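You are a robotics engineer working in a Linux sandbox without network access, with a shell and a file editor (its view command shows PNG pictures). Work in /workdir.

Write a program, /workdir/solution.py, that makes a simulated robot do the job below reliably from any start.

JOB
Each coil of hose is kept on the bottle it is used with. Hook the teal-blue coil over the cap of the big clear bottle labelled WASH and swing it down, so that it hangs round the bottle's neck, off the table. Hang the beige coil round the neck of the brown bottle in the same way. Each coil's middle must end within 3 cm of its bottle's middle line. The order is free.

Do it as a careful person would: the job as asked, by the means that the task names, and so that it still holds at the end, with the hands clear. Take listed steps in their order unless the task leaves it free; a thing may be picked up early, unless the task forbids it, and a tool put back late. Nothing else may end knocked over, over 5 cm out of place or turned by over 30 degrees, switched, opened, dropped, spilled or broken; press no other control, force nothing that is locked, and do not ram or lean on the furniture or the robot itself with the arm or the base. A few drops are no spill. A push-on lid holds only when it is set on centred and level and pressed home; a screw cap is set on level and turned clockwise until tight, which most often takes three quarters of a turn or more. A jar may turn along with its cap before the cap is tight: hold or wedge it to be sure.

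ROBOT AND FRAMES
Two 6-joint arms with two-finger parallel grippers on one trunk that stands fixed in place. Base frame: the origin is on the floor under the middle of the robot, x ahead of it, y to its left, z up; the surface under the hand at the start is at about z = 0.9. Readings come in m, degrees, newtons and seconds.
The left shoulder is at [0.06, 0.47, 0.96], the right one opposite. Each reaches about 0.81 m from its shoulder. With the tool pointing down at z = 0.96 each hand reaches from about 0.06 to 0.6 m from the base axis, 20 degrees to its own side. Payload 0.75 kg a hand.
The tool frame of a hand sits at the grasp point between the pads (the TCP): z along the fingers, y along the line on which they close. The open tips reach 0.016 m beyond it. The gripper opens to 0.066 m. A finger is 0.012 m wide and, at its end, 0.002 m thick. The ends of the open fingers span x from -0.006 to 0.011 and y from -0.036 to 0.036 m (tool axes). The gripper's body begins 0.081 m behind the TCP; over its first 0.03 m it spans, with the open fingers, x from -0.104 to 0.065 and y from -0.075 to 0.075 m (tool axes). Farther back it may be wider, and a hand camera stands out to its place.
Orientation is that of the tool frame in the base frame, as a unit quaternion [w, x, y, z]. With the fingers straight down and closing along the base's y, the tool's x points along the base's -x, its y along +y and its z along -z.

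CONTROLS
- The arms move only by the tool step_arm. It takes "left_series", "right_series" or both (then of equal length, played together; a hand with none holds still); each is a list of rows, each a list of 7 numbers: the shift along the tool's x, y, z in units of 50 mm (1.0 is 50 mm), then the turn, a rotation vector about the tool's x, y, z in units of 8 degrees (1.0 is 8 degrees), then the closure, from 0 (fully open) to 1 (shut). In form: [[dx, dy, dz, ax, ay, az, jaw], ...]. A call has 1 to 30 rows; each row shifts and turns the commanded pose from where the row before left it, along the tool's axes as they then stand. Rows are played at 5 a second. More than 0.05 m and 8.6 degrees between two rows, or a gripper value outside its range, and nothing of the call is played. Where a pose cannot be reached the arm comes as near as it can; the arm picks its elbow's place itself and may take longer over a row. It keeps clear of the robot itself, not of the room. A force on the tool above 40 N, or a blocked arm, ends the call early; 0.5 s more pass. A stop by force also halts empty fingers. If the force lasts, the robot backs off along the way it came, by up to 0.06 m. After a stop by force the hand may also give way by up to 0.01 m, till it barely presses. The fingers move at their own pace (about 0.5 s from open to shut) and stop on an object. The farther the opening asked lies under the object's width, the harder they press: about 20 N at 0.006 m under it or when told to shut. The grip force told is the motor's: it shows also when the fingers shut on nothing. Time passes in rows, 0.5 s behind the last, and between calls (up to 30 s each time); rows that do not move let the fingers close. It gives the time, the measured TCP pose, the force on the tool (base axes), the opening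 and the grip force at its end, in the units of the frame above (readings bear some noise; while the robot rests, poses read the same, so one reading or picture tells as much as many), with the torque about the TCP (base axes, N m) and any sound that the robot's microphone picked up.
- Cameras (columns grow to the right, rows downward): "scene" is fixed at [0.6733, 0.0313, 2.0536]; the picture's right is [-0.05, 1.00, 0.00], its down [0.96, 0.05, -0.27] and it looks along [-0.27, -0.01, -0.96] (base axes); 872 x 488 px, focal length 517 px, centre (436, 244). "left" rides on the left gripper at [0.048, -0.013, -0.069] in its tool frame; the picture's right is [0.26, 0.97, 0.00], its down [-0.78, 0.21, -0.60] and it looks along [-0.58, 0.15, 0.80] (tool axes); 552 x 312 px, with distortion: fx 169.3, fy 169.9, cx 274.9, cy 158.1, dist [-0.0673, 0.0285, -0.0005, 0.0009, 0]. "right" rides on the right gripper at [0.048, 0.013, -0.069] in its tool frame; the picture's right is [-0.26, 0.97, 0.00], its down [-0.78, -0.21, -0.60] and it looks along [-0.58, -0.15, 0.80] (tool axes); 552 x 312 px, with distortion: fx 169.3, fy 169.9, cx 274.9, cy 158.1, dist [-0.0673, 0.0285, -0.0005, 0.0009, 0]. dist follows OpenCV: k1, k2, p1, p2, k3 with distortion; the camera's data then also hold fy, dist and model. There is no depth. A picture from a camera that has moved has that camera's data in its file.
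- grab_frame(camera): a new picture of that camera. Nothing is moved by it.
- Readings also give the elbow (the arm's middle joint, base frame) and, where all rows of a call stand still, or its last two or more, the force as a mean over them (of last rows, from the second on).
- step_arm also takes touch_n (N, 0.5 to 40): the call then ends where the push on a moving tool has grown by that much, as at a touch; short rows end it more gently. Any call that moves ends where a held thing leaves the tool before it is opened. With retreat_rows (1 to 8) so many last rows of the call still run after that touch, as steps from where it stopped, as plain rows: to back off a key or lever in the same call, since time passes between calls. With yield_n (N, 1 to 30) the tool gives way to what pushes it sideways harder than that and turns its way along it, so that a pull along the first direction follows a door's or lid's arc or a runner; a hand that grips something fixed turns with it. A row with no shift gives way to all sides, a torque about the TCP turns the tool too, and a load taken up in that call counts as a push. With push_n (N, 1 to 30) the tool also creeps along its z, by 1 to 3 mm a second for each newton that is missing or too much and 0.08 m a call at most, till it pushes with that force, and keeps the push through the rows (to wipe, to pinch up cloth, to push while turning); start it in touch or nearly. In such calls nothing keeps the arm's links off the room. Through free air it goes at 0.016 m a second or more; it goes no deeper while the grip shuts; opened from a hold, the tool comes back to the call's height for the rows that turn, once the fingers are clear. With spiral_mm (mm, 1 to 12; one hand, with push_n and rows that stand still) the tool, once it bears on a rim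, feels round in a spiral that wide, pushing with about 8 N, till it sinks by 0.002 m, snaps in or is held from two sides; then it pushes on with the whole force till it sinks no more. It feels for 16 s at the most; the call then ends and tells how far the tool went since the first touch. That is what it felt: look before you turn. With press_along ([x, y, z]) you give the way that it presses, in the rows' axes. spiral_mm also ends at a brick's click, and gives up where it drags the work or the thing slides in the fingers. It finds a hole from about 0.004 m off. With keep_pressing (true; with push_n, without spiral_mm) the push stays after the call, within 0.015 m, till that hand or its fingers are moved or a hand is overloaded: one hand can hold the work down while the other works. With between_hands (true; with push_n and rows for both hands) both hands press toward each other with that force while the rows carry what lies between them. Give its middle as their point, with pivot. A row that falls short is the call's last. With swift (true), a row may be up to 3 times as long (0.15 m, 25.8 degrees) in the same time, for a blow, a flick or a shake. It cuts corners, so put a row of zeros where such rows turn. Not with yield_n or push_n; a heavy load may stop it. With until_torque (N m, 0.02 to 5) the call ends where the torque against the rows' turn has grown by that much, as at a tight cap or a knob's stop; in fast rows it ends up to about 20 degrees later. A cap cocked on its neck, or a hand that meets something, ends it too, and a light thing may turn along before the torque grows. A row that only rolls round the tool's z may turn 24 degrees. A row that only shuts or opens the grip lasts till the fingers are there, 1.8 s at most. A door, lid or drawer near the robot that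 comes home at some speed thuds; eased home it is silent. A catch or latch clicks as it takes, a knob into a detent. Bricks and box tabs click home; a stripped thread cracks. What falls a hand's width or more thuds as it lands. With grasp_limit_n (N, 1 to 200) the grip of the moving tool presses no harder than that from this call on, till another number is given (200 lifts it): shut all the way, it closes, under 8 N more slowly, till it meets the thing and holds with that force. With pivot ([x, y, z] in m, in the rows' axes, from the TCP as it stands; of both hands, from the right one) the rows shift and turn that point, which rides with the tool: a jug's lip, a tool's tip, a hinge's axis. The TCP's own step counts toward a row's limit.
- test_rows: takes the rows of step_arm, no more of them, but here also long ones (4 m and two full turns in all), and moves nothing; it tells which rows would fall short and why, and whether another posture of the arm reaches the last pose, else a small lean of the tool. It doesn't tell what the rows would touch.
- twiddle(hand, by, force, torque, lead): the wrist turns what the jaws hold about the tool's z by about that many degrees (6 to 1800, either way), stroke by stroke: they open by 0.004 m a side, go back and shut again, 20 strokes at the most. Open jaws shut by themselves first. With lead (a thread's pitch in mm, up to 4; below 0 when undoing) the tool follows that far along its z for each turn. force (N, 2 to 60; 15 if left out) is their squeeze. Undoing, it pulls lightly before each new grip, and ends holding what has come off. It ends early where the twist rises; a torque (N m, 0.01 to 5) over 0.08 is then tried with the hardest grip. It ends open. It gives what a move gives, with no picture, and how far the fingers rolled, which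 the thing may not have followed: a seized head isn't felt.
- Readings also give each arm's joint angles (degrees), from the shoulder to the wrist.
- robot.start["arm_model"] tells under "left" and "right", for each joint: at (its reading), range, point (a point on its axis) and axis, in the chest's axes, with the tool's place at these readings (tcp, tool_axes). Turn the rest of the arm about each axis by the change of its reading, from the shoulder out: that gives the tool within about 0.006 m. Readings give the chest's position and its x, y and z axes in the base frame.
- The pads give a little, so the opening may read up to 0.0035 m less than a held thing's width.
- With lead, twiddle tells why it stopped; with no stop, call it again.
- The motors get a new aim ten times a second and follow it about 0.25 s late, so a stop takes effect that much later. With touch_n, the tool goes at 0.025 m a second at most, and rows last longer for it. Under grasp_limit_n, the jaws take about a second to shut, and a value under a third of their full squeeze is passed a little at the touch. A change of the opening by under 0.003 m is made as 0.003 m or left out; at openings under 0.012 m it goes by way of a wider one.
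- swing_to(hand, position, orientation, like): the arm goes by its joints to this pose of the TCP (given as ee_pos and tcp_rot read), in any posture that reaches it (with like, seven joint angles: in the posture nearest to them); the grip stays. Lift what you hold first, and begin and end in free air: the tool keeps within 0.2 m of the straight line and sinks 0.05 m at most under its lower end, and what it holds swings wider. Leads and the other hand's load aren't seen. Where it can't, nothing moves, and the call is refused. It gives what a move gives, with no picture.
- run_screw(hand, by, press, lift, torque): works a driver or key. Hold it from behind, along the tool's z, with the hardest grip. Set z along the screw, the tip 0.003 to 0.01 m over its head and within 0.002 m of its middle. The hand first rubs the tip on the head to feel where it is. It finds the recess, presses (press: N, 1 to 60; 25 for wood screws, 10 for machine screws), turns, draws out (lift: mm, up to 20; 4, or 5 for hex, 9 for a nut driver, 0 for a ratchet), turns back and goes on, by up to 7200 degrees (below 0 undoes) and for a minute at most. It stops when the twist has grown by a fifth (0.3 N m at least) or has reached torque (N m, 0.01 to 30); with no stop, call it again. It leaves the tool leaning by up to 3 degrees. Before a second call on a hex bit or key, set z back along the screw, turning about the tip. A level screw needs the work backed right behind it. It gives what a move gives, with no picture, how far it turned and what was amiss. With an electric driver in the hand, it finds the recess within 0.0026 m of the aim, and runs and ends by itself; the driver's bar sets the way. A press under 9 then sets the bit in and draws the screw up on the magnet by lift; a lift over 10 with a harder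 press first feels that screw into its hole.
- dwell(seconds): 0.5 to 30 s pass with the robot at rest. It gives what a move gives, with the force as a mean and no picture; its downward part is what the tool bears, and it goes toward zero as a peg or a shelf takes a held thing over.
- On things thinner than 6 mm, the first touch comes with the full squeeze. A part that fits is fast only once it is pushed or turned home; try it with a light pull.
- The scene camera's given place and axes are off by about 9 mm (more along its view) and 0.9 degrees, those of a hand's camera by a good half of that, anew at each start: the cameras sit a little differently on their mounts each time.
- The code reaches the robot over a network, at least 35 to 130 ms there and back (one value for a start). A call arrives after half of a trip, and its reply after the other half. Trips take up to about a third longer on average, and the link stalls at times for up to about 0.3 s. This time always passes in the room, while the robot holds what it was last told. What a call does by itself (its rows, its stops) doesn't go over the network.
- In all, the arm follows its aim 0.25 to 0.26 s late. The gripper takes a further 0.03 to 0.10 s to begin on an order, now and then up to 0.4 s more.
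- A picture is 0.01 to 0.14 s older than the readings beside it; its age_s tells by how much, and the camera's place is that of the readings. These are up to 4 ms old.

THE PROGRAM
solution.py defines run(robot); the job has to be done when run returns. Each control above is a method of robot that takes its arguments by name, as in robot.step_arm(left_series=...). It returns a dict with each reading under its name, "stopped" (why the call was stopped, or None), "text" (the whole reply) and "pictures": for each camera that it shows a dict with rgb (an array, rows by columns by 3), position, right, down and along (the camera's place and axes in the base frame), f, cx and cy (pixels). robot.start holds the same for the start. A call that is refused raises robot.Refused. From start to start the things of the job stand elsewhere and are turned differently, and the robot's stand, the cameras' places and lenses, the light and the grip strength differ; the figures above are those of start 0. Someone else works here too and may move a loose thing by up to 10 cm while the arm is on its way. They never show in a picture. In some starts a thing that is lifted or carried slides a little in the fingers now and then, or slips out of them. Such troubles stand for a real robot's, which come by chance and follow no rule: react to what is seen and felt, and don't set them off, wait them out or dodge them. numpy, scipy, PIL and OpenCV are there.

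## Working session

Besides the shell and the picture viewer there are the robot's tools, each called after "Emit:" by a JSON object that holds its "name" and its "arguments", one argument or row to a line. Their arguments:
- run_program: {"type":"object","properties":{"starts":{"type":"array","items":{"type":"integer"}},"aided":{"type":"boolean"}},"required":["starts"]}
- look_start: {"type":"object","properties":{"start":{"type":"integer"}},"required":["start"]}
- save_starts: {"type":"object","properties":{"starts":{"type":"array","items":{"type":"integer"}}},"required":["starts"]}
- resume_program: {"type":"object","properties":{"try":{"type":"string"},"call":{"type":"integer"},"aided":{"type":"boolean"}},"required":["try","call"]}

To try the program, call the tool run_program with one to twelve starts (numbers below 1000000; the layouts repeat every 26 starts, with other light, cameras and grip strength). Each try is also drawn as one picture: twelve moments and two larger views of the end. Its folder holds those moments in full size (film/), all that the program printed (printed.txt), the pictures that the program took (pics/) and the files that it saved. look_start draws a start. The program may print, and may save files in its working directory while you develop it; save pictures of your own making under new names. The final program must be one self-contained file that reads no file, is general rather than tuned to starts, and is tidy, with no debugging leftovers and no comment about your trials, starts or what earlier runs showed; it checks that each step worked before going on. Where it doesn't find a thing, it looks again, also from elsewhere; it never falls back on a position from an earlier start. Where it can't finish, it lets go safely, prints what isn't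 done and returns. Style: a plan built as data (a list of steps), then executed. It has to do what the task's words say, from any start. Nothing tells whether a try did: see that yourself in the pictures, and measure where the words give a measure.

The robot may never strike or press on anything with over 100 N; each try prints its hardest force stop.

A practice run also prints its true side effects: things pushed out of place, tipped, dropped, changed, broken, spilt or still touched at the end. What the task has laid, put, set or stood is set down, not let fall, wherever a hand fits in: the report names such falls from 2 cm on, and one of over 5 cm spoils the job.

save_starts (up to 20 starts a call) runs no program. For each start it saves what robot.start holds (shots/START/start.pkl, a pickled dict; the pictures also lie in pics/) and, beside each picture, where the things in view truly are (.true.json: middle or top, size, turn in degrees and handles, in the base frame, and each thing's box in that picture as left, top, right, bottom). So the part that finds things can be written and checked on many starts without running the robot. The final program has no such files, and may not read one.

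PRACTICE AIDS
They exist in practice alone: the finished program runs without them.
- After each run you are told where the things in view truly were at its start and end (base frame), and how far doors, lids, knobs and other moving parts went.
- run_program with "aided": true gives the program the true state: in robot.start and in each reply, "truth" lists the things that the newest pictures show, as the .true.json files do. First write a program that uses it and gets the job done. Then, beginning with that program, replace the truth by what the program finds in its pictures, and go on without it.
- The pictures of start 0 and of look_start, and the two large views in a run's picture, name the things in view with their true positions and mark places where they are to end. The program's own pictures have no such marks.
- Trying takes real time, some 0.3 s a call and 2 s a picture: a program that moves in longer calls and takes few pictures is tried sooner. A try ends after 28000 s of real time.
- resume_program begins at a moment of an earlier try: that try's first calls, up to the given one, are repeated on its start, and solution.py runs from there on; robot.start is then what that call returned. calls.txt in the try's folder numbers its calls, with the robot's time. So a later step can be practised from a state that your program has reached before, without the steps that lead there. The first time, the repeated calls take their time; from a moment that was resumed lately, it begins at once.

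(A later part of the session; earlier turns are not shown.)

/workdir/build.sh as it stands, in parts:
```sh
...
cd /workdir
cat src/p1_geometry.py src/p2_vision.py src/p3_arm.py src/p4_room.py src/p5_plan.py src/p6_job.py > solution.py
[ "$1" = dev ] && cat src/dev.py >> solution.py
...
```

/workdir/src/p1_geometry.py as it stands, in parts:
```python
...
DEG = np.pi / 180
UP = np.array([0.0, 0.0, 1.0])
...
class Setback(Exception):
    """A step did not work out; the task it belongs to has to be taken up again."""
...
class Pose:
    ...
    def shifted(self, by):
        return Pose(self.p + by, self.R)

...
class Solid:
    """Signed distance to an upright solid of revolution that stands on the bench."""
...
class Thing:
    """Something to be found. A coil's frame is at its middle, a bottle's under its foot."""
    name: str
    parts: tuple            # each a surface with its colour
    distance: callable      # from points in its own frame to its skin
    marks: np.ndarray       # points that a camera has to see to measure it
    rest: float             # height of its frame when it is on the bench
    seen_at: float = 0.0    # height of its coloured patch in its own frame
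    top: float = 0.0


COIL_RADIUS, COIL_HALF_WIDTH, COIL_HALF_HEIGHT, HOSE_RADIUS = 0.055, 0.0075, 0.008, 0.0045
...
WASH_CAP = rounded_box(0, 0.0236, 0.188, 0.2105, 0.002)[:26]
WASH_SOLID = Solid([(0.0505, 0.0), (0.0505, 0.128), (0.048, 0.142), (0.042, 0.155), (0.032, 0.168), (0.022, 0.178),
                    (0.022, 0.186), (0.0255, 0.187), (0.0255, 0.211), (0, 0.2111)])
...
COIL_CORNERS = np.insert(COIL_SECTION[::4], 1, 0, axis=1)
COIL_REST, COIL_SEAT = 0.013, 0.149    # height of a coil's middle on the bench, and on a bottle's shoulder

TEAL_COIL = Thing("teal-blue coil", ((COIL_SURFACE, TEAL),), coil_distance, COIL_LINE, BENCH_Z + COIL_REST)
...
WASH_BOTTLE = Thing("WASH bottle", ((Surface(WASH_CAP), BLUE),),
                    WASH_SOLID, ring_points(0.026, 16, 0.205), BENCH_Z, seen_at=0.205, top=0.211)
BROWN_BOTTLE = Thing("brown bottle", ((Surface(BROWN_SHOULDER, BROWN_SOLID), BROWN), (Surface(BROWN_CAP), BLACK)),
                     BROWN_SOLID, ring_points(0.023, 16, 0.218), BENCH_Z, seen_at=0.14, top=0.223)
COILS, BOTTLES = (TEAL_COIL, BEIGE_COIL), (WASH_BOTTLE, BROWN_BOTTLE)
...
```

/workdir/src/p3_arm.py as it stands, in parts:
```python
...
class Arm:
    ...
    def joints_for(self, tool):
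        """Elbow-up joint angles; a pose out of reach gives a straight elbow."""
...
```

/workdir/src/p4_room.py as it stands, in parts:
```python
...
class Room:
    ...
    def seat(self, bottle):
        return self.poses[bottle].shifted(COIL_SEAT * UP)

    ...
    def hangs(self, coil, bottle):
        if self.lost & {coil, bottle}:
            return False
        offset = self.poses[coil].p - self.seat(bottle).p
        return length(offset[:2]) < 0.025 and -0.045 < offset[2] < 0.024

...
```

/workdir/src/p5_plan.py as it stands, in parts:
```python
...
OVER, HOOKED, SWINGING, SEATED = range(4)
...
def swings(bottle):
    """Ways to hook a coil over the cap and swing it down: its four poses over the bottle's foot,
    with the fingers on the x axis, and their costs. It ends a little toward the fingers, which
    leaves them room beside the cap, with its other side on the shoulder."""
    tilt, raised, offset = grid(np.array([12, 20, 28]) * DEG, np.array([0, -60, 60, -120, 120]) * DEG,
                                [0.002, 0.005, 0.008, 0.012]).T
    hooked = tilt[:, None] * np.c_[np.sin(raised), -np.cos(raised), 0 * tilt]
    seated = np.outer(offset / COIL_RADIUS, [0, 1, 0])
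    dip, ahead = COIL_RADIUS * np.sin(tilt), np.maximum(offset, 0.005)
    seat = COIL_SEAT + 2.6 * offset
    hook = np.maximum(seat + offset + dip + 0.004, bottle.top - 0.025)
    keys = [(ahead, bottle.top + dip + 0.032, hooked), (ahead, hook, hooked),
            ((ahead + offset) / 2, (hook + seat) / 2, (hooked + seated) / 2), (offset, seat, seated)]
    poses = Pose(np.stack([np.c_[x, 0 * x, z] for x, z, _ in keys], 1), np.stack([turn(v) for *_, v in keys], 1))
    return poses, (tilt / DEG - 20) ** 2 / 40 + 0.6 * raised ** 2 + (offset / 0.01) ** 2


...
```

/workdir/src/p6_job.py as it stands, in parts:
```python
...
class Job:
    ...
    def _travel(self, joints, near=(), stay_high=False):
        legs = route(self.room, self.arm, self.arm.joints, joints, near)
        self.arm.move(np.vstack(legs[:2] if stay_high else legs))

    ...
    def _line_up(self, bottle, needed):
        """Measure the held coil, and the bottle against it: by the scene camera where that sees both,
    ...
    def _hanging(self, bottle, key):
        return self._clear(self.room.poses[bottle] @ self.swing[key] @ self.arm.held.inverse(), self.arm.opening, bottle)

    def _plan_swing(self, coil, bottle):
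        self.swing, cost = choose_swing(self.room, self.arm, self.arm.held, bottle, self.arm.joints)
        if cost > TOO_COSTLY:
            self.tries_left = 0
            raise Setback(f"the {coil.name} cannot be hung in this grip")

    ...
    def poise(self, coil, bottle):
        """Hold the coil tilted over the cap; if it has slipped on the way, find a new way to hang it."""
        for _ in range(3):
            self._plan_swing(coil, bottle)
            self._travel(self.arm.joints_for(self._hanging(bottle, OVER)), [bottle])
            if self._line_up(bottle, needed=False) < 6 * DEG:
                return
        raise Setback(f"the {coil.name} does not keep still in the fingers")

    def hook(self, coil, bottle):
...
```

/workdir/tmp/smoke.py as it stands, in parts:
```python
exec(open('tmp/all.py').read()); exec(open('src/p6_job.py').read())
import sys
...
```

```bash
cd /workdir && python - <<'E'
def sub(f,a,b,n=1):
    s=open(f).read(); assert s.count(a)==n,(f,a,s.count(a)); open(f,'w').write(s.replace(a,b))
f='src/p1_geometry.py'
sub(f,'''WASH_SOLID = Solid([(0.0505, 0.0), (0.0505, 0.128), (0.048, 0.142), (0.042, 0.155), (0.032, 0.168), (0.022, 0.178),''','''WASH_SOLID = Solid([(0.0505, 0.0), (0.05, 0.118), (0.0465, 0.135), (0.0405, 0.153), (0.033, 0.165), (0.022, 0.177),''')
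sub(f,'''COIL_REST, COIL_SEAT = 0.013, 0.149    # height of a coil's middle on the bench, and on a bottle's shoulder
''','''COIL_REST = 0.013    # height of a coil's middle on the bench
''')
sub(f,'    top: float = 0.0\n',"    top: float = 0.0\n    seat: float = 0.0       # height at which its shoulder bears a coil\n")
sub(f,'seen_at=0.205, top=0.211)','seen_at=0.205, top=0.211, seat=0.139)')
sub(f,'seen_at=0.14, top=0.223)','seen_at=0.14, top=0.223, seat=0.149)')
sub('src/p4_room.py','shifted(COIL_SEAT * UP)','shifted(bottle.seat * UP)')
sub('src/p4_room.py','-0.045 < offset[2] < 0.024','abs(offset[2]) < 0.03')
sub('src/p5_plan.py','seat = COIL_SEAT + 2.6','seat = bottle.seat + 2.6')
sub('src/p6_job.py','''        for _ in range(3):
            self._plan_swing(coil, bottle)
            self._travel(self.arm.joints_for(self._hanging(bottle, OVER)), [bottle])
            if self._line_up(bottle, needed=False) < 6 * DEG:
                return
        raise Setback(f"the {coil.name} does not keep still in the fingers")
''','''        for _ in range(2):
            self._plan_swing(coil, bottle)
            self._travel(self.arm.joints_for(self._hanging(bottle, OVER)), [bottle])
            if self._line_up(bottle, needed=False) < 9 * DEG:
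                break
''')
E
(python tmp/smoke.py 1 3 6 11 > tmp/s1.txt 2>&1 &  python tmp/smoke.py 14 15 17 21 > tmp/s2.txt 2>&1; wait); cat tmp/s1.txt tmp/s2.txt | cut -d'|' -f3; ./build.sh dev
```

```text
 left side+1 pitch+39 splay0 a-147 cost1.3 hangs=True swing 2.7 
 left side-1 pitch+39 splay0 a+87 cost3.5 hangs=True swing 3.0 
 left side-1 pitch+39 splay0 a+127 cost2.1 hangs=True swing 3.1 
 left side+1 pitch+39 splay0 a-107 cost1.7 hangs=True swing 2.8 
 left side+1 pitch+32 splay0 a+163 cost1.5 hangs=True swing 2.6 
 left side+1 pitch+32 splay0 a-157 cost1.2 hangs=True swing 3.6 
 right side+1 pitch+32 splay0 a-97 cost1.0 hangs=True swing 3.9 
 left side+1 pitch+24 splay0 a+104 cost0.4 hangs=True swing 3.6 
1541 solution.py
```

Emit:
{"name": "run_program", "arguments": {
  "starts": [66,104,112,113,114,116],
  "aided": true
}}

```text
start 66: the program ran to its end; ended at 122 s after 93 calls; force stops 0; side effects: none; picture: runs/014_start66/film.png
truly, at the start (base frame, m): tied hose coil middle [0.566, 0.132, 0.913], turned -173.0 degrees; media bottle middle [0.375, 0.159, 1.004], turned -178.0 degrees; tied hose coil middle [0.469, -0.238, 0.913], turned 150.0 degrees; reagent bottle middle [0.478, -0.036, 1.01], turned 29.0 degrees; bottle cap middle [0.375, 0.159, 1.099], turned -178.0 degrees; beaker middle [0.614, 0.372, 0.94], turned -150.0 degrees; record sheet middle [0.475, 0.725, 0.9], its own corners [[0.572, 0.879, 0.9], [0.362, 0.868, 0.9], [0.378, 0.571, 0.9], [0.588, 0.582, 0.9]], 100% lying open; pen middle [0.45, 0.791, 0.906], turned -170.0 degrees
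truly, at the end (base frame, m): tied hose coil middle [0.371, 0.158, 1.036], turned -155.0 degrees; media bottle middle [0.375, 0.159, 1.004], turned -178.0 degrees; tied hose coil middle [0.479, -0.037, 1.056], turned 94.0 degrees; reagent bottle middle [0.483, -0.038, 1.01], turned 32.0 degrees; bottle cap middle [0.375, 0.159, 1.099], turned -178.0 degrees; beaker middle [0.614, 0.372, 0.94], turned -150.0 degrees; record sheet middle [0.475, 0.725, 0.9], its own corners [[0.572, 0.879, 0.9], [0.362, 0.868, 0.9], [0.378, 0.571, 0.9], [0.588, 0.582, 0.9]], 100% lying open
truly, parts that move: coater valve turns from 0 (shut) to 180 (open) degrees: 180 at the start, 180 to 180 on the way, 180 at the end; upper stand clamp slides from 0 (shut) to 60 (open) mm: -0 at the start, -0 to -0 on the way, -0 at the end; lower stand clamp slides from -70 (shut) to 10 (open) mm: -0 at the start, -0 to -0 on the way, -0 at the end
Done: the teal-blue coil hangs on the WASH bottle, 4 mm from its middle line.
Done: the beige coil hangs on the brown bottle, 5 mm from its middle line.

start 104: the program ran to its end; ended at 201 s after 144 calls; force stops 0; side effects: none; picture: runs/014_start104/film.png
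truly, at the start (base frame, m): tied hose coil middle [0.692, 0.076, 0.913], turned 153.0 degrees; media bottle middle [0.37, -0.04, 1.004], turned 12.0 degrees; tied hose coil middle [0.535, -0.319, 0.913], turned 0.0 degrees; reagent bottle middle [0.398, -0.209, 1.01], turned 76.0 degrees; bottle cap middle [0.398, -0.21, 1.113], turned 76.0 degrees; record sheet middle [0.475, 0.625, 0.9], its own corners [[0.572, 0.779, 0.9], [0.362, 0.768, 0.9], [0.378, 0.471, 0.9], [0.588, 0.482, 0.9]], 100% lying open; pen middle [0.45, 0.691, 0.906], turned -170.0 degrees; beaker middle [0.614, 0.272, 0.94], turned -150.0 degrees; bottle cap middle [0.37, -0.04, 1.099], turned 12.0 degrees; paper towel middle [0.681, 0.478, 0.922], its own corners [[0.628, 0.438, 0.9], [0.634, 0.41, 0.947], [0.741, 0.531, 0.942], [0.736, 0.545, 0.908]], 24% lying open
truly, at the end (base frame, m): tied hose coil middle [0.367, -0.043, 1.035], turned 169.0 degrees; media bottle middle [0.37, -0.04, 1.004], turned 12.0 degrees; tied hose coil middle [0.413, -0.214, 1.059], turned 33.0 degrees; reagent bottle middle [0.398, -0.209, 1.01], turned 76.0 degrees; bottle cap middle [0.398, -0.21, 1.113], turned 76.0 degrees; record sheet middle [0.475, 0.625, 0.9], its own corners [[0.572, 0.779, 0.9], [0.362, 0.768, 0.9], [0.378, 0.471, 0.9], [0.588, 0.482, 0.9]], 100% lying open; pen middle [0.45, 0.691, 0.906], turned -170.0 degrees; beaker middle [0.614, 0.272, 0.94], turned -150.0 degrees; bottle cap middle [0.37, -0.04, 1.099], turned 12.0 degrees; paper towel middle [0.681, 0.478, 0.922], its own corners [[0.628, 0.438, 0.9], [0.634, 0.41, 0.947], [0.741, 0.531, 0.942], [0.736, 0.545, 0.908]], 24% lying open
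truly, parts that move: evaporator valve turns from 0 (shut) to 180 (open) degrees: 180 at the start, 180 to 180 on the way, 180 at the end; coater valve turns from 0 (shut) to 180 (open) degrees: 180 at the start, 180 to 180 on the way, 180 at the end; purge valve turns from 0 (shut) to 180 (open) degrees: 180 at the start, 180 to 180 on the way, 180 at the end; upper stand clamp slides from 0 (shut) to 60 (open) mm: -0 at the start, -0 to -0 on the way, -0 at the end; lower stand clamp slides from -70 (shut) to 10 (open) mm: -0 at the start, -0 to -0 on the way, -0 at the end; gas panel inlet valve turns from 0 (shut) to 180 (open) degrees: 180 at the start, 180 to 180 on the way, 180 at the end
lift: the teal-blue coil has to be laid in a better place and taken anew
verify: the teal-blue coil does not hang on the WASH bottle
approach: no hand can get at the teal-blue coil
approach: no hand can get at the teal-blue coil
approach: no hand can get at the teal-blue coil
approach: no hand can get at the teal-blue coil
approach: no hand can get at the teal-blue coil
approach: no hand can get at the teal-blue coil
approach: no hand can get at the teal-blue coil
approach: no hand can get at the teal-blue coil
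approach: no hand can get at the teal-blue coil
approach: no hand can get at the teal-blue coil
approach: no hand can get at the teal-blue coil
approach: no hand can get at the teal-blue coil
Not done: the teal-blue coil does not hang on the WASH bottle.
Done: the beige coil hangs on the brown bottle, 13 mm from its middle line.

start 112: the program ran to its end; ended at 114 s after 79 calls; force stops 0; side effects: none; picture: runs/014_start112/film.png
truly, at the start (base frame, m): tied hose coil middle [0.524, 0.097, 0.913], turned -45.0 degrees; media bottle middle [0.314, 0.094, 1.004], turned 51.0 degrees; tied hose coil middle [0.444, -0.265, 0.913], turned -8.0 degrees; reagent bottle middle [0.353, -0.088, 1.01], turned 34.0 degrees; beaker middle [0.564, 0.372, 0.94], turned -150.0 degrees; bottle cap middle [0.314, 0.094, 1.099], turned 51.0 degrees; record sheet middle [0.425, 0.725, 0.9], its own corners [[0.522, 0.879, 0.9], [0.312, 0.868, 0.9], [0.328, 0.571, 0.9], [0.538, 0.582, 0.9]], 100% lying open; bottle cap middle [0.352, -0.088, 1.113], turned 34.0 degrees; note sheet middle [0.62, -0.42, 0.9], its own corners [[0.51, -0.354, 0.9], [0.52, -0.501, 0.9], [0.73, -0.486, 0.9], [0.72, -0.339, 0.9]], 100% lying open; retort stand middle [0.624, 0.402, 1.022], turned -90.0 degrees; upper stand clamp middle [0.704, 0.395, 1.075], slid to -0.0 (shut 0.0, open 0.06); pen middle [0.4, 0.791, 0.906], turned -170.0 degrees; paper towel middle [0.631, 0.578, 0.922], its own corners [[0.578, 0.538, 0.9], [0.584, 0.51, 0.947], [0.691, 0.631, 0.942], [0.686, 0.645, 0.908]], 24% lying open; sample cup middle [0.655, 0.525, 0.923], turned -90.0 degrees; lower stand clamp middle [0.704, 0.395, 1.025], slid to -0.0 (shut -0.07, open 0.01)
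truly, at the end (base frame, m): tied hose coil middle [0.302, 0.084, 1.047], turned -32.0 degrees; media bottle middle [0.314, 0.094, 1.004], turned 51.0 degrees; tied hose coil middle [0.364, -0.092, 1.058], turned 29.0 degrees; reagent bottle middle [0.353, -0.088, 1.01], turned 34.0 degrees; beaker middle [0.564, 0.372, 0.94], turned -150.0 degrees; bottle cap middle [0.314, 0.094, 1.099], turned 51.0 degrees; record sheet middle [0.425, 0.725, 0.9], its own corners [[0.522, 0.879, 0.9], [0.312, 0.868, 0.9], [0.328, 0.571, 0.9], [0.538, 0.582, 0.9]], 100% lying open; bottle cap middle [0.352, -0.088, 1.113], turned 34.0 degrees; note sheet middle [0.62, -0.42, 0.9], its own corners [[0.51, -0.354, 0.9], [0.52, -0.501, 0.9], [0.73, -0.486, 0.9], [0.72, -0.339, 0.9]], 100% lying open; retort stand middle [0.624, 0.402, 1.022], turned -90.0 degrees; sample cup middle [0.655, 0.525, 0.923], turned -90.0 degrees; lower stand clamp middle [0.704, 0.395, 1.025], slid to -0.0 (shut -0.07, open 0.01)
truly, parts that move: upper stand clamp slides from 0 (shut) to 60 (open) mm: -0 at the start, -0 to -0 on the way, -0 at the end; lower stand clamp slides from -70 (shut) to 10 (open) mm: -0 at the start, -0 to -0 on the way, -0 at the end; coater valve turns from 0 (shut) to 180 (open) degrees: 180 at the start, 180 to 180 on the way, 180 at the end
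Done: the teal-blue coil hangs on the WASH bottle, 16 mm from its middle line.
Done: the beige coil hangs on the brown bottle, 10 mm from its middle line.

start 113: the program ran to its end; ended at 131 s after 95 calls; force stops 0; side effects: none; picture: runs/014_start113/film.png
truly, at the start (base frame, m): tied hose coil middle [0.51, 0.14, 0.913], turned -90.0 degrees; media bottle middle [0.364, 0.118, 1.004], turned -119.0 degrees; tied hose coil middle [0.419, -0.279, 0.913], turned -31.0 degrees; reagent bottle middle [0.31, -0.108, 1.01], turned -126.0 degrees; record sheet middle [0.425, 0.675, 0.9], its own corners [[0.522, 0.829, 0.9], [0.312, 0.818, 0.9], [0.328, 0.521, 0.9], [0.538, 0.532, 0.9]], 100% lying open; bottle cap middle [0.364, 0.118, 1.099], turned -119.0 degrees; bottle cap middle [0.31, -0.107, 1.113], turned -126.0 degrees; beaker middle [0.564, 0.322, 0.94], turned -150.0 degrees; pen middle [0.4, 0.741, 0.906], turned -170.0 degrees; note sheet middle [0.62, -0.47, 0.9], its own corners [[0.51, -0.404, 0.9], [0.52, -0.551, 0.9], [0.73, -0.536, 0.9], [0.72, -0.389, 0.9]], 100% lying open; paper towel middle [0.631, 0.528, 0.922], its own corners [[0.578, 0.488, 0.9], [0.584, 0.46, 0.947], [0.691, 0.581, 0.942], [0.686, 0.595, 0.908]], 24% lying open; sample cup middle [0.655, 0.475, 0.923], turned -90.0 degrees; retort stand middle [0.624, 0.352, 1.022], turned -90.0 degrees; upper stand clamp middle [0.704, 0.345, 1.075], slid to -0.0 (shut 0.0, open 0.06); funnel cap middle [0.642, 0.585, 0.909], turned -90.0 degrees; lower stand clamp middle [0.704, 0.345, 1.025], slid to -0.0 (shut -0.07, open 0.01)
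truly, at the end (base frame, m): tied hose coil middle [0.372, 0.114, 1.043], turned -139.0 degrees; media bottle middle [0.364, 0.118, 1.004], turned -119.0 degrees; tied hose coil middle [0.315, -0.108, 1.053], turned 18.0 degrees; reagent bottle middle [0.31, -0.108, 1.01], turned -126.0 degrees; record sheet middle [0.425, 0.675, 0.9], its own corners [[0.522, 0.829, 0.9], [0.312, 0.818, 0.9], [0.328, 0.521, 0.9], [0.538, 0.532, 0.9]], 100% lying open; bottle cap middle [0.364, 0.118, 1.099], turned -119.0 degrees; bottle cap middle [0.31, -0.107, 1.113], turned -126.0 degrees; beaker middle [0.564, 0.322, 0.94], turned -150.0 degrees; pen middle [0.4, 0.741, 0.906], turned -170.0 degrees; note sheet middle [0.62, -0.47, 0.9], its own corners [[0.51, -0.404, 0.9], [0.52, -0.551, 0.9], [0.73, -0.536, 0.9], [0.72, -0.389, 0.9]], 100% lying open; paper towel middle [0.631, 0.528, 0.922], its own corners [[0.578, 0.488, 0.9], [0.584, 0.46, 0.947], [0.691, 0.581, 0.942], [0.686, 0.595, 0.908]], 24% lying open; retort stand middle [0.624, 0.352, 1.022], turned -90.0 degrees; sample cup middle [0.655, 0.475, 0.923], turned -90.0 degrees; upper stand clamp middle [0.704, 0.345, 1.075], slid to -0.0 (shut 0.0, open 0.06); funnel cap middle [0.642, 0.585, 0.909], turned -90.0 degrees; lower stand clamp middle [0.704, 0.345, 1.025], slid to -0.0 (shut -0.07, open 0.01)
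truly, parts that move: upper stand clamp slides from 0 (shut) to 60 (open) mm: -0 at the start, -0 to -0 on the way, -0 at the end; lower stand clamp slides from -70 (shut) to 10 (open) mm: -0 at the start, -0 to -0 on the way, -0 at the end; purge valve turns from 0 (shut) to 180 (open) degrees: 180 at the start, 180 to 180 on the way, 180 at the end; evaporator valve turns from 0 (shut) to 180 (open) degrees: 180 at the start, 180 to 180 on the way, 180 at the end; coater valve turns from 0 (shut) to 180 (open) degrees: 180 at the start, 180 to 180 on the way, 180 at the end
Done: the teal-blue coil hangs on the WASH bottle, 2 mm from its middle line.
Done: the beige coil hangs on the brown bottle, 4 mm from its middle line.

start 114: the program ran to its end; ended at 132 s after 91 calls; force stops 0; side effects: none; picture: runs/014_start114/film.png
truly, at the start (base frame, m): tied hose coil middle [0.604, 0.156, 0.913], turned -178.0 degrees; media bottle middle [0.301, 0.162, 1.004], turned 109.0 degrees; tied hose coil middle [0.42, -0.26, 0.913], turned -50.0 degrees; reagent bottle middle [0.375, -0.1, 1.01], turned 90.0 degrees; bottle cap middle [0.301, 0.162, 1.099], turned 109.0 degrees; beaker middle [0.564, 0.372, 0.94], turned -150.0 degrees; bottle cap middle [0.375, -0.101, 1.113], turned 90.0 degrees; record sheet middle [0.425, 0.725, 0.9], its own corners [[0.522, 0.879, 0.9], [0.312, 0.868, 0.9], [0.328, 0.571, 0.9], [0.538, 0.582, 0.9]], 100% lying open; note sheet middle [0.62, -0.42, 0.9], its own corners [[0.51, -0.354, 0.9], [0.52, -0.501, 0.9], [0.73, -0.486, 0.9], [0.72, -0.339, 0.9]], 100% lying open; retort stand middle [0.624, 0.402, 1.022], turned -90.0 degrees; upper stand clamp middle [0.704, 0.395, 1.075], slid to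 -0.0 (shut 0.0, open 0.06); paper towel middle [0.631, 0.578, 0.922], its own corners [[0.578, 0.538, 0.9], [0.584, 0.51, 0.947], [0.691, 0.631, 0.942], [0.686, 0.645, 0.908]], 24% lying open; pen middle [0.4, 0.791, 0.906], turned -170.0 degrees; lower stand clamp middle [0.704, 0.395, 1.025], slid to -0.0 (shut -0.07, open 0.01); sample cup middle [0.655, 0.525, 0.923], turned -90.0 degrees
truly, at the end (base frame, m): tied hose coil middle [0.291, 0.169, 1.044], turned 133.0 degrees; media bottle middle [0.301, 0.162, 1.004], turned 109.0 degrees; tied hose coil middle [0.386, -0.103, 1.057], turned -107.0 degrees; reagent bottle middle [0.375, -0.1, 1.01], turned 90.0 degrees; bottle cap middle [0.301, 0.162, 1.099], turned 109.0 degrees; beaker middle [0.564, 0.372, 0.94], turned -150.0 degrees; bottle cap middle [0.375, -0.101, 1.113], turned 90.0 degrees; record sheet middle [0.425, 0.725, 0.9], its own corners [[0.522, 0.879, 0.9], [0.312, 0.868, 0.9], [0.328, 0.571, 0.9], [0.538, 0.582, 0.9]], 100% lying open; note sheet middle [0.62, -0.42, 0.9], its own corners [[0.51, -0.354, 0.9], [0.52, -0.501, 0.9], [0.73, -0.486, 0.9], [0.72, -0.339, 0.9]], 100% lying open; retort stand middle [0.624, 0.402, 1.022], turned -90.0 degrees; upper stand clamp middle [0.704, 0.395, 1.075], slid to -0.0 (shut 0.0, open 0.06); paper towel middle [0.631, 0.578, 0.922], its own corners [[0.578, 0.538, 0.9], [0.584, 0.51, 0.947], [0.691, 0.631, 0.942], [0.686, 0.645, 0.908]], 24% lying open; pen middle [0.4, 0.791, 0.906], turned -170.0 degrees; lower stand clamp middle [0.704, 0.395, 1.025], slid to -0.0 (shut -0.07, open 0.01); sample cup middle [0.655, 0.525, 0.923], turned -90.0 degrees
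truly, parts that move: upper stand clamp slides from 0 (shut) to 60 (open) mm: -0 at the start, -0 to -0 on the way, -0 at the end; lower stand clamp slides from -70 (shut) to 10 (open) mm: -0 at the start, -0 to -0 on the way, -0 at the end; evaporator valve turns from 0 (shut) to 180 (open) degrees: 180 at the start, 180 to 180 on the way, 180 at the end; coater valve turns from 0 (shut) to 180 (open) degrees: 180 at the start, 180 to 180 on the way, 180 at the end; purge valve turns from 0 (shut) to 180 (open) degrees: 180 at the start, 180 to 180 on the way, 180 at the end; gas panel regulator turns from 0 (shut) to 270 (open) degrees: 0 at the start, 0 to 0 on the way, 0 at the end
Done: the teal-blue coil hangs on the WASH bottle, 13 mm from its middle line.
Done: the beige coil hangs on the brown bottle, 10 mm from its middle line.

start 116: the program ran to its end; ended at 134 s after 95 calls; force stops 0; side effects: none; picture: runs/014_start116/film.png
truly, at the start (base frame, m): tied hose coil middle [0.522, 0.278, 0.913], turned -173.0 degrees; media bottle middle [0.407, 0.125, 1.004], turned -44.0 degrees; tied hose coil middle [0.524, -0.199, 0.913], turned -180.0 degrees; reagent bottle middle [0.441, -0.051, 1.01], turned 6.0 degrees; bottle cap middle [0.407, 0.125, 1.099], turned -44.0 degrees; record sheet middle [0.525, 0.725, 0.9], its own corners [[0.622, 0.879, 0.9], [0.412, 0.868, 0.9], [0.428, 0.571, 0.9], [0.638, 0.582, 0.9]], 100% lying open; beaker middle [0.664, 0.372, 0.94], turned -150.0 degrees; bottle cap middle [0.44, -0.051, 1.113], turned 6.0 degrees
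truly, at the end (base frame, m): tied hose coil middle [0.42, 0.13, 1.047], turned 142.0 degrees; media bottle middle [0.407, 0.125, 1.004], turned -44.0 degrees; tied hose coil middle [0.436, -0.049, 1.054], turned -169.0 degrees; reagent bottle middle [0.441, -0.051, 1.01], turned 6.0 degrees; bottle cap middle [0.407, 0.125, 1.099], turned -44.0 degrees; record sheet middle [0.525, 0.725, 0.9], its own corners [[0.622, 0.879, 0.9], [0.412, 0.868, 0.9], [0.428, 0.571, 0.9], [0.638, 0.582, 0.9]], 100% lying open; beaker middle [0.664, 0.372, 0.94], turned -150.0 degrees; bottle cap middle [0.44, -0.051, 1.113], turned 6.0 degrees
truly, parts that move: upper stand clamp slides from 0 (shut) to 60 (open) mm: -0 at the start, -0 to -0 on the way, -0 at the end; purge valve turns from 0 (shut) to 180 (open) degrees: 180 at the start, 180 to 180 on the way, 180 at the end; lower stand clamp slides from -70 (shut) to 10 (open) mm: -0 at the start, -0 to -0 on the way, -0 at the end; evaporator valve turns from 0 (shut) to 180 (open) degrees: 180 at the start, 180 to 180 on the way, 180 at the end; coater valve turns from 0 (shut) to 180 (open) degrees: 180 at the start, 180 to 180 on the way, 180 at the end
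Done: the teal-blue coil hangs on the WASH bottle, 15 mm from its middle line.
Done: the beige coil hangs on the brown bottle, 1 mm from its middle line.
```

```bash
cd /workdir; wc -l src/*.py; grep -v "call \|move miss" runs/014_start104/dev.txt | cut -c1-220 | head -150
```

```text
  107 src/dev.py
  269 src/p1_geometry.py
  242 src/p2_vision.py
  235 src/p3_arm.py
  200 src/p4_room.py
  221 src/p5_plan.py
  267 src/p6_job.py
 1541 total
mounts [[1.1, 5.4, 3.3], [-5.6, 1.9, -1.8]]
== find teal-blue coil t=0 cpu=0
    pic1 scene WASH bottle: score 1.00 (sup 1.00 shown 1.00 n 29) at [0.373, -0.039, 1.099] lean 0.0 ERR [3.0, 0.7, -0.0] truetilt 0
    pic1 scene brown bottle: score 0.95 (sup 0.95 shown 1.00 n 70) at [0.4, -0.207, 1.113] lean 0.6 ERR [2.4, 3.0, -0.2] truetilt 0
    pic1 scene teal-blue coil: score 0.90 (sup 0.90 shown 1.00 n 122) at [0.694, 0.075, 0.912] lean 0.3 ERR [2.3, -0.9, -0.8] truetilt 0
    pic1 scene beige coil: score 0.95 (sup 0.95 shown 1.00 n 121) at [0.537, -0.316, 0.912] lean 0.5 ERR [1.5, 3.3, -0.5] truetilt 0
== gauge teal-blue coil t=0 cpu=1
== park  t=0 cpu=1
    pic2 right WASH bottle: score 1.00 (sup 1.00 shown 1.00 n 53) at [0.367, -0.054, 1.091] lean 1.2 ERR [-2.7, -14.0, -7.6] truetilt 0
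    pic3 scene aim by WASH bottle: True score 1.00 (sup 1.00 shown 1.00 n 30) turn [-0.83  0.32  0.18]
== approach teal-blue coil t=6.5 cpu=1
    grasp left side-1 pitch-48 splay20 a-171 cost12.9 hangs False
== park  t=6.5 cpu=1
    pic5 left teal-blue coil: score 0.50 (sup 0.81 shown 0.39 n 121) at [0.695, 0.08, 0.908] lean 2.8 ERR [3.0, 4.2, -4.5] truetilt 0
      level -> skew [-2.  -1.   1.7] lift 1.2
    pic6 scene aim by teal-blue coil: True score 0.78 (sup 0.93 shown 0.69 n 85) turn [ 1.03 -0.61  0.04]
== take teal-blue coil t=25.4 cpu=3
    pic7 left teal-blue coil: score 0.65 (sup 0.72 shown 0.81 n 187) at [0.697, 0.081, 0.914] lean 1.3 ERR [5.2, 5.0, 1.3] truetilt 0
      level -> skew [-1.5  0.2  1.7] lift 0.5
    pic8 scene aim by teal-blue coil: True score 0.80 (sup 0.97 shown 0.68 n 90) turn [0.09 0.09 0.02]
== lift teal-blue coil t=46.0 cpu=4
!! SETBACK the teal-blue coil has to be laid in a better place and taken anew
== back_off teal-blue coil t=49.0 cpu=4
== lay_down teal-blue coil t=53.4 cpu=4
    pic9 scene aim by teal-blue coil: True score 0.80 (sup 0.87 shown 0.85 n 111) turn [0.65 0.35 0.08]
== park teal-blue coil t=70.8 cpu=6
== find teal-blue coil t=78.8 cpu=7
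    pic10 scene teal-blue coil: score 0.92 (sup 0.92 shown 1.00 n 117) at [0.449, 0.416, 0.915] lean 0.2 ERR [-2.1, 15.7, 1.7] truetilt 0
== gauge teal-blue coil t=78.8 cpu=7
== approach teal-blue coil t=78.8 cpu=7
    grasp left side+1 pitch+32 splay0 a+133 cost0.5 hangs True
    pic12 left teal-blue coil: score 0.68 (sup 0.91 shown 0.56 n 166) at [0.452, 0.393, 0.923] lean 3.8 ERR [0.9, -6.9, 10.4] truetilt 0
      level -> skew [-1.  -3.5  2. ] lift -8.9
    pic13 scene aim by teal-blue coil: True score 0.86 (sup 0.97 shown 0.79 n 92) turn [-0.91 -0.24  0.01]
== take teal-blue coil t=87.4 cpu=9
    pic14 left teal-blue coil: score 0.75 (sup 0.90 shown 0.70 n 195) at [0.455, 0.395, 0.913] lean 0.7 ERR [3.7, -5.1, 0.2] truetilt 0
      level -> skew [-1.2 -2.8  1.8] lift -9.0
    pic15 scene aim by teal-blue coil: True score 0.84 (sup 0.97 shown 0.75 n 92) turn [-0.05 -0.02  0.  ]
== lift teal-blue coil t=96.0 cpu=9
    pic16 in hand: score 0.54 (sup 0.85 shown 0.41 n 120) at [0.457, 0.396, 0.933] lean 3.0 ERR [4.1, -4.1, 1.0] truetilt 1 change [-2.3, -2.3, -4.4] [ 1.7 -0.3  3.4] pinch [57.4, -0.0, -1.6]
    pic17 scene aim by teal-blue coil: True score 0.81 (sup 0.99 shown 0.67 n 83) turn [ 0.04 -0.05 -0.02]
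== carry teal-blue coil t=97.6 cpu=10
    swing cost 4.1 tilt 20 up [0.17 0.3 ] off 8
    pic18 in hand: score 0.51 (sup 0.80 shown 0.41 n 117) at [0.37, 0.02, 1.184] lean 23.5 ERR [3.1, 3.4, -8.0] truetilt 23 change [0.1, -0.5, 1.3] [ 3.9 -0.3 -0.8] pinch [57.9, -0.0, -0.8]
    pic19 scene aim by teal-blue coil: True score 0.70 (sup 0.85 shown 0.68 n 85) turn [ 0.18  0.04 -0.04]
    REL believed [-4.8, 57.3, 85.0] true [-3.0, 57.0, 93.0] RELERR [-1.8, 0.3, -8.0] aimed True in_view True
== poise teal-blue coil t=105.4 cpu=11
    swing cost 3.5 tilt 20 up [0.17 0.3 ] off 8
    pic20 in hand: score 0.51 (sup 0.81 shown 0.40 n 116) at [0.367, -0.038, 1.16] lean 19.4 ERR [3.8, 4.0, -9.9] truetilt 20 change [-0.2, -0.2, 0.2] [-0.4  0.2  0.1] pinch [58.1, 0.0, -0.3]
    pic21 scene aim by teal-blue coil: True score 0.75 (sup 0.95 shown 0.62 n 91) turn [-0.01 -0.05  0.  ]
    REL believed [-9.0, -1.0, 61.1] true [-7.0, -2.0, 71.0] RELERR [-2.0, 1.0, -9.9] aimed True in_view True
== hook teal-blue coil t=108.4 cpu=12
    pic22 in hand: score 0.48 (sup 0.74 shown 0.41 n 108) at [0.368, -0.036, 1.091] lean 20.2 ERR [4.6, 4.4, -9.2] truetilt 20 change [-0.4, 0.2, 0.1] [0.8 0.8 0.3] pinch [57.9, -0.0, 0.8]
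    REL believed [-8.2, 1.4, -8.2] true [-7.0, 0.0, 1.0] RELERR [-1.2, 1.4, -9.2] aimed True in_view True
== swing_down teal-blue coil t=116.2 cpu=12
    SNAP swing_down WASH bottle along 7 aside 4 z 175 tilt 13 | plan 8 z 160 tilt 8 | bottle [0.37, -0.04, 1.004]
== let_go teal-blue coil t=121.5 cpu=12
    SNAP let_go WASH bottle along 3 aside 3 z 135 tilt 13 | plan 8 z 160 tilt 8 | bottle [0.37, -0.04, 1.004]
== park teal-blue coil t=127.6 cpu=12
== verify teal-blue coil t=135.1 cpu=13
== find teal-blue coil t=135.1 cpu=13
== find beige coil t=135.1 cpu=13
== gauge beige coil t=135.1 cpu=13
== approach beige coil t=135.1 cpu=13
    grasp right side+1 pitch+32 splay0 a-57 cost0.6 hangs True
== park  t=135.1 cpu=13
    pic28 right beige coil: score 0.77 (sup 0.91 shown 0.71 n 179) at [0.532, -0.318, 0.914] lean 2.7 ERR [-2.5, 1.1, 1.1] truetilt 0
      level -> skew [-2.2  0.9 -1.4] lift 1.4
    pic29 scene aim by beige coil: True score 0.80 (sup 0.98 shown 0.68 n 84) turn [-0.31  0.31 -0.06]
== take beige coil t=148.4 cpu=15
    pic30 right beige coil: score 0.75 (sup 0.88 shown 0.73 n 197) at [0.535, -0.318, 0.913] lean 1.2 ERR [-0.0, 0.6, -0.1] truetilt 0
      level -> skew [-3.1  0.3 -1.9] lift 2.6
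    pic31 scene aim by beige coil: True score 0.78 (sup 0.95 shown 0.67 n 82) turn [-0.   -0.02  0.01]
== lift beige coil t=154.5 cpu=16
    pic32 in hand: score 0.57 (sup 0.77 shown 0.54 n 145) at [0.531, -0.324, 0.938] lean 1.9 ERR [0.3, 0.6, -1.1] truetilt 0 change [-6.2, 1.1, -4.0] [ 1.9 -0.9  7. ] pinch [54.3, 0.0, 0.2]
    pic33 scene aim by beige coil: True score 0.74 (sup 0.94 shown 0.63 n 72) turn [ 0.04 -0.02  0.  ]
== carry beige coil t=157.4 cpu=16
    swing cost 3.3 tilt 20 up [0.34 0.  ] off 12
    pic34 in hand: score 0.49 (sup 0.67 shown 0.54 n 127) at [0.358, -0.299, 1.217] lean 31.1 ERR [2.7, -1.0, -3.7] truetilt 33 change [1.2, 1.0, -0.9] [-3.1  1.8 -0.4] pinch [53.2, 0.0, 0.5]
    pic35 scene aim by beige coil: True score 0.78 (sup 0.98 shown 0.64 n 86) turn [-0.1  -0.03  0.03]
    REL believed [-42.1, -88.7, 104.3] true [-43.0, -88.0, 108.0] RELERR [0.9, -0.7, -3.7] aimed True in_view True
== poise beige coil t=163.4 cpu=17
    swing cost 3.3 tilt 20 up [0.34 0.  ] off 12
    pic36 in hand: score 0.58 (sup 0.77 shown 0.56 n 151) at [0.411, -0.214, 1.17] lean 22.2 ERR [1.8, -6.3, -6.1] truetilt 21 change [-1.4, -0.8, 1.7] [ 3.3 -2.   0.3] pinch [54.0, 0.0, 0.8]
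    pic37 scene aim by beige coil: True score 0.67 (sup 0.93 shown 0.52 n 67) turn [-0.26 -0.11  0.07]
    REL believed [8.9, 1.0, 56.9] true [11.0, 2.0, 62.0] RELERR [-2.1, -1.0, -5.1] aimed True in_view True
== hook beige coil t=165.7 cpu=17
    pic38 in hand: score 0.62 (sup 0.83 shown 0.56 n 163) at [0.413, -0.22, 1.115] lean 18.5 ERR [1.7, -6.3, -3.9] truetilt 19 change [0.3, 0.1, -1.4] [-1.6  1.2  0.5] pinch [53.9, 0.0, 0.6]
    REL believed [10.7, -5.0, 2.1] true [13.0, -4.0, 6.0] RELERR [-2.3, -1.0, -3.9] aimed True in_view True
== swing_down beige coil t=171.3 cpu=18
    SNAP swing_down brown bottle along 18 aside 1 z 178 tilt 14 | plan 12 z 180 tilt 13 | bottle [0.398, -0.209, 1.01]
== let_go beige coil t=177.4 cpu=18
    SNAP let_go brown bottle along 16 aside 0 z 159 tilt 33 | plan 12 z 180 tilt 13 | bottle [0.398, -0.209, 1.01]
== park beige coil t=183.8 cpu=18
== verify beige coil t=190.3 cpu=18
== find beige coil t=190.3 cpu=18
    pic41 scene beige coil: score 0.98 (sup 0.98 shown 1.00 n 127) at [0.413, -0.221, 1.048] lean 30.1 ERR [0.1, -6.8, -10.9] truetilt 33
== verify teal-blue coil t=190.3 cpu=19
== find teal-blue coil t=190.3 cpu=19
!! SETBACK the teal-blue coil does not hang on the WASH bottle
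== back_off teal-blue coil t=190.3 cpu=19
== park teal-blue coil t=192.4 cpu=19
== find teal-blue coil t=192.4 cpu=19
== gauge teal-blue coil t=192.4 cpu=19
== approach teal-blue coil t=192.4 cpu=19
!! SETBACK no hand can get at the teal-blue coil
== back_off teal-blue coil t=192.4 cpu=20
== park teal-blue coil t=192.4 cpu=20
== find teal-blue coil t=192.4 cpu=20
== gauge teal-blue coil t=192.4 cpu=20
== approach teal-blue coil t=192.4 cpu=20
!! SETBACK no hand can get at the teal-blue coil
== back_off teal-blue coil t=192.4 cpu=20
== park teal-blue coil t=192.4 cpu=20
== find teal-blue coil t=192.4 cpu=20
== gauge teal-blue coil t=192.4 cpu=21
== approach teal-blue coil t=192.4 cpu=21
!! SETBACK no hand can get at the teal-blue coil
== back_off teal-blue coil t=192.4 cpu=21
== park teal-blue coil t=192.4 cpu=21
== find teal-blue coil t=192.4 cpu=21
== gauge teal-blue coil t=192.4 cpu=21
== approach teal-blue coil t=192.4 cpu=21
!! SETBACK no hand can get at the teal-blue coil
== back_off teal-blue coil t=192.4 cpu=22
== park teal-blue coil t=192.4 cpu=22
== find teal-blue coil t=192.4 cpu=22
== gauge teal-blue coil t=192.4 cpu=22
== approach teal-blue coil t=192.4 cpu=22
!! SETBACK no hand can get at the teal-blue coil
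== back_off teal-blue coil t=192.4 cpu=22
== park teal-blue coil t=192.4 cpu=22
== find teal-blue coil t=192.4 cpu=22
== gauge teal-blue coil t=192.4 cpu=23
== approach teal-blue coil t=192.4 cpu=23
!! SETBACK no hand can get at the teal-blue coil
== back_off teal-blue coil t=192.4 cpu=23
== park teal-blue coil t=192.4 cpu=23
== find teal-blue coil t=192.4 cpu=23
== gauge teal-blue coil t=192.4 cpu=23
== approach teal-blue coil t=192.4 cpu=23
!! SETBACK no hand can get at the teal-blue coil
== back_off teal-blue coil t=192.4 cpu=24
== park teal-blue coil t=192.4 cpu=24
== find teal-blue coil t=192.4 cpu=24
== gauge teal-blue coil t=192.4 cpu=24
== approach teal-blue coil t=192.4 cpu=24
!! SETBACK no hand can get at the teal-blue coil
== back_off teal-blue coil t=192.4 cpu=24
== park teal-blue coil t=192.4 cpu=24
```

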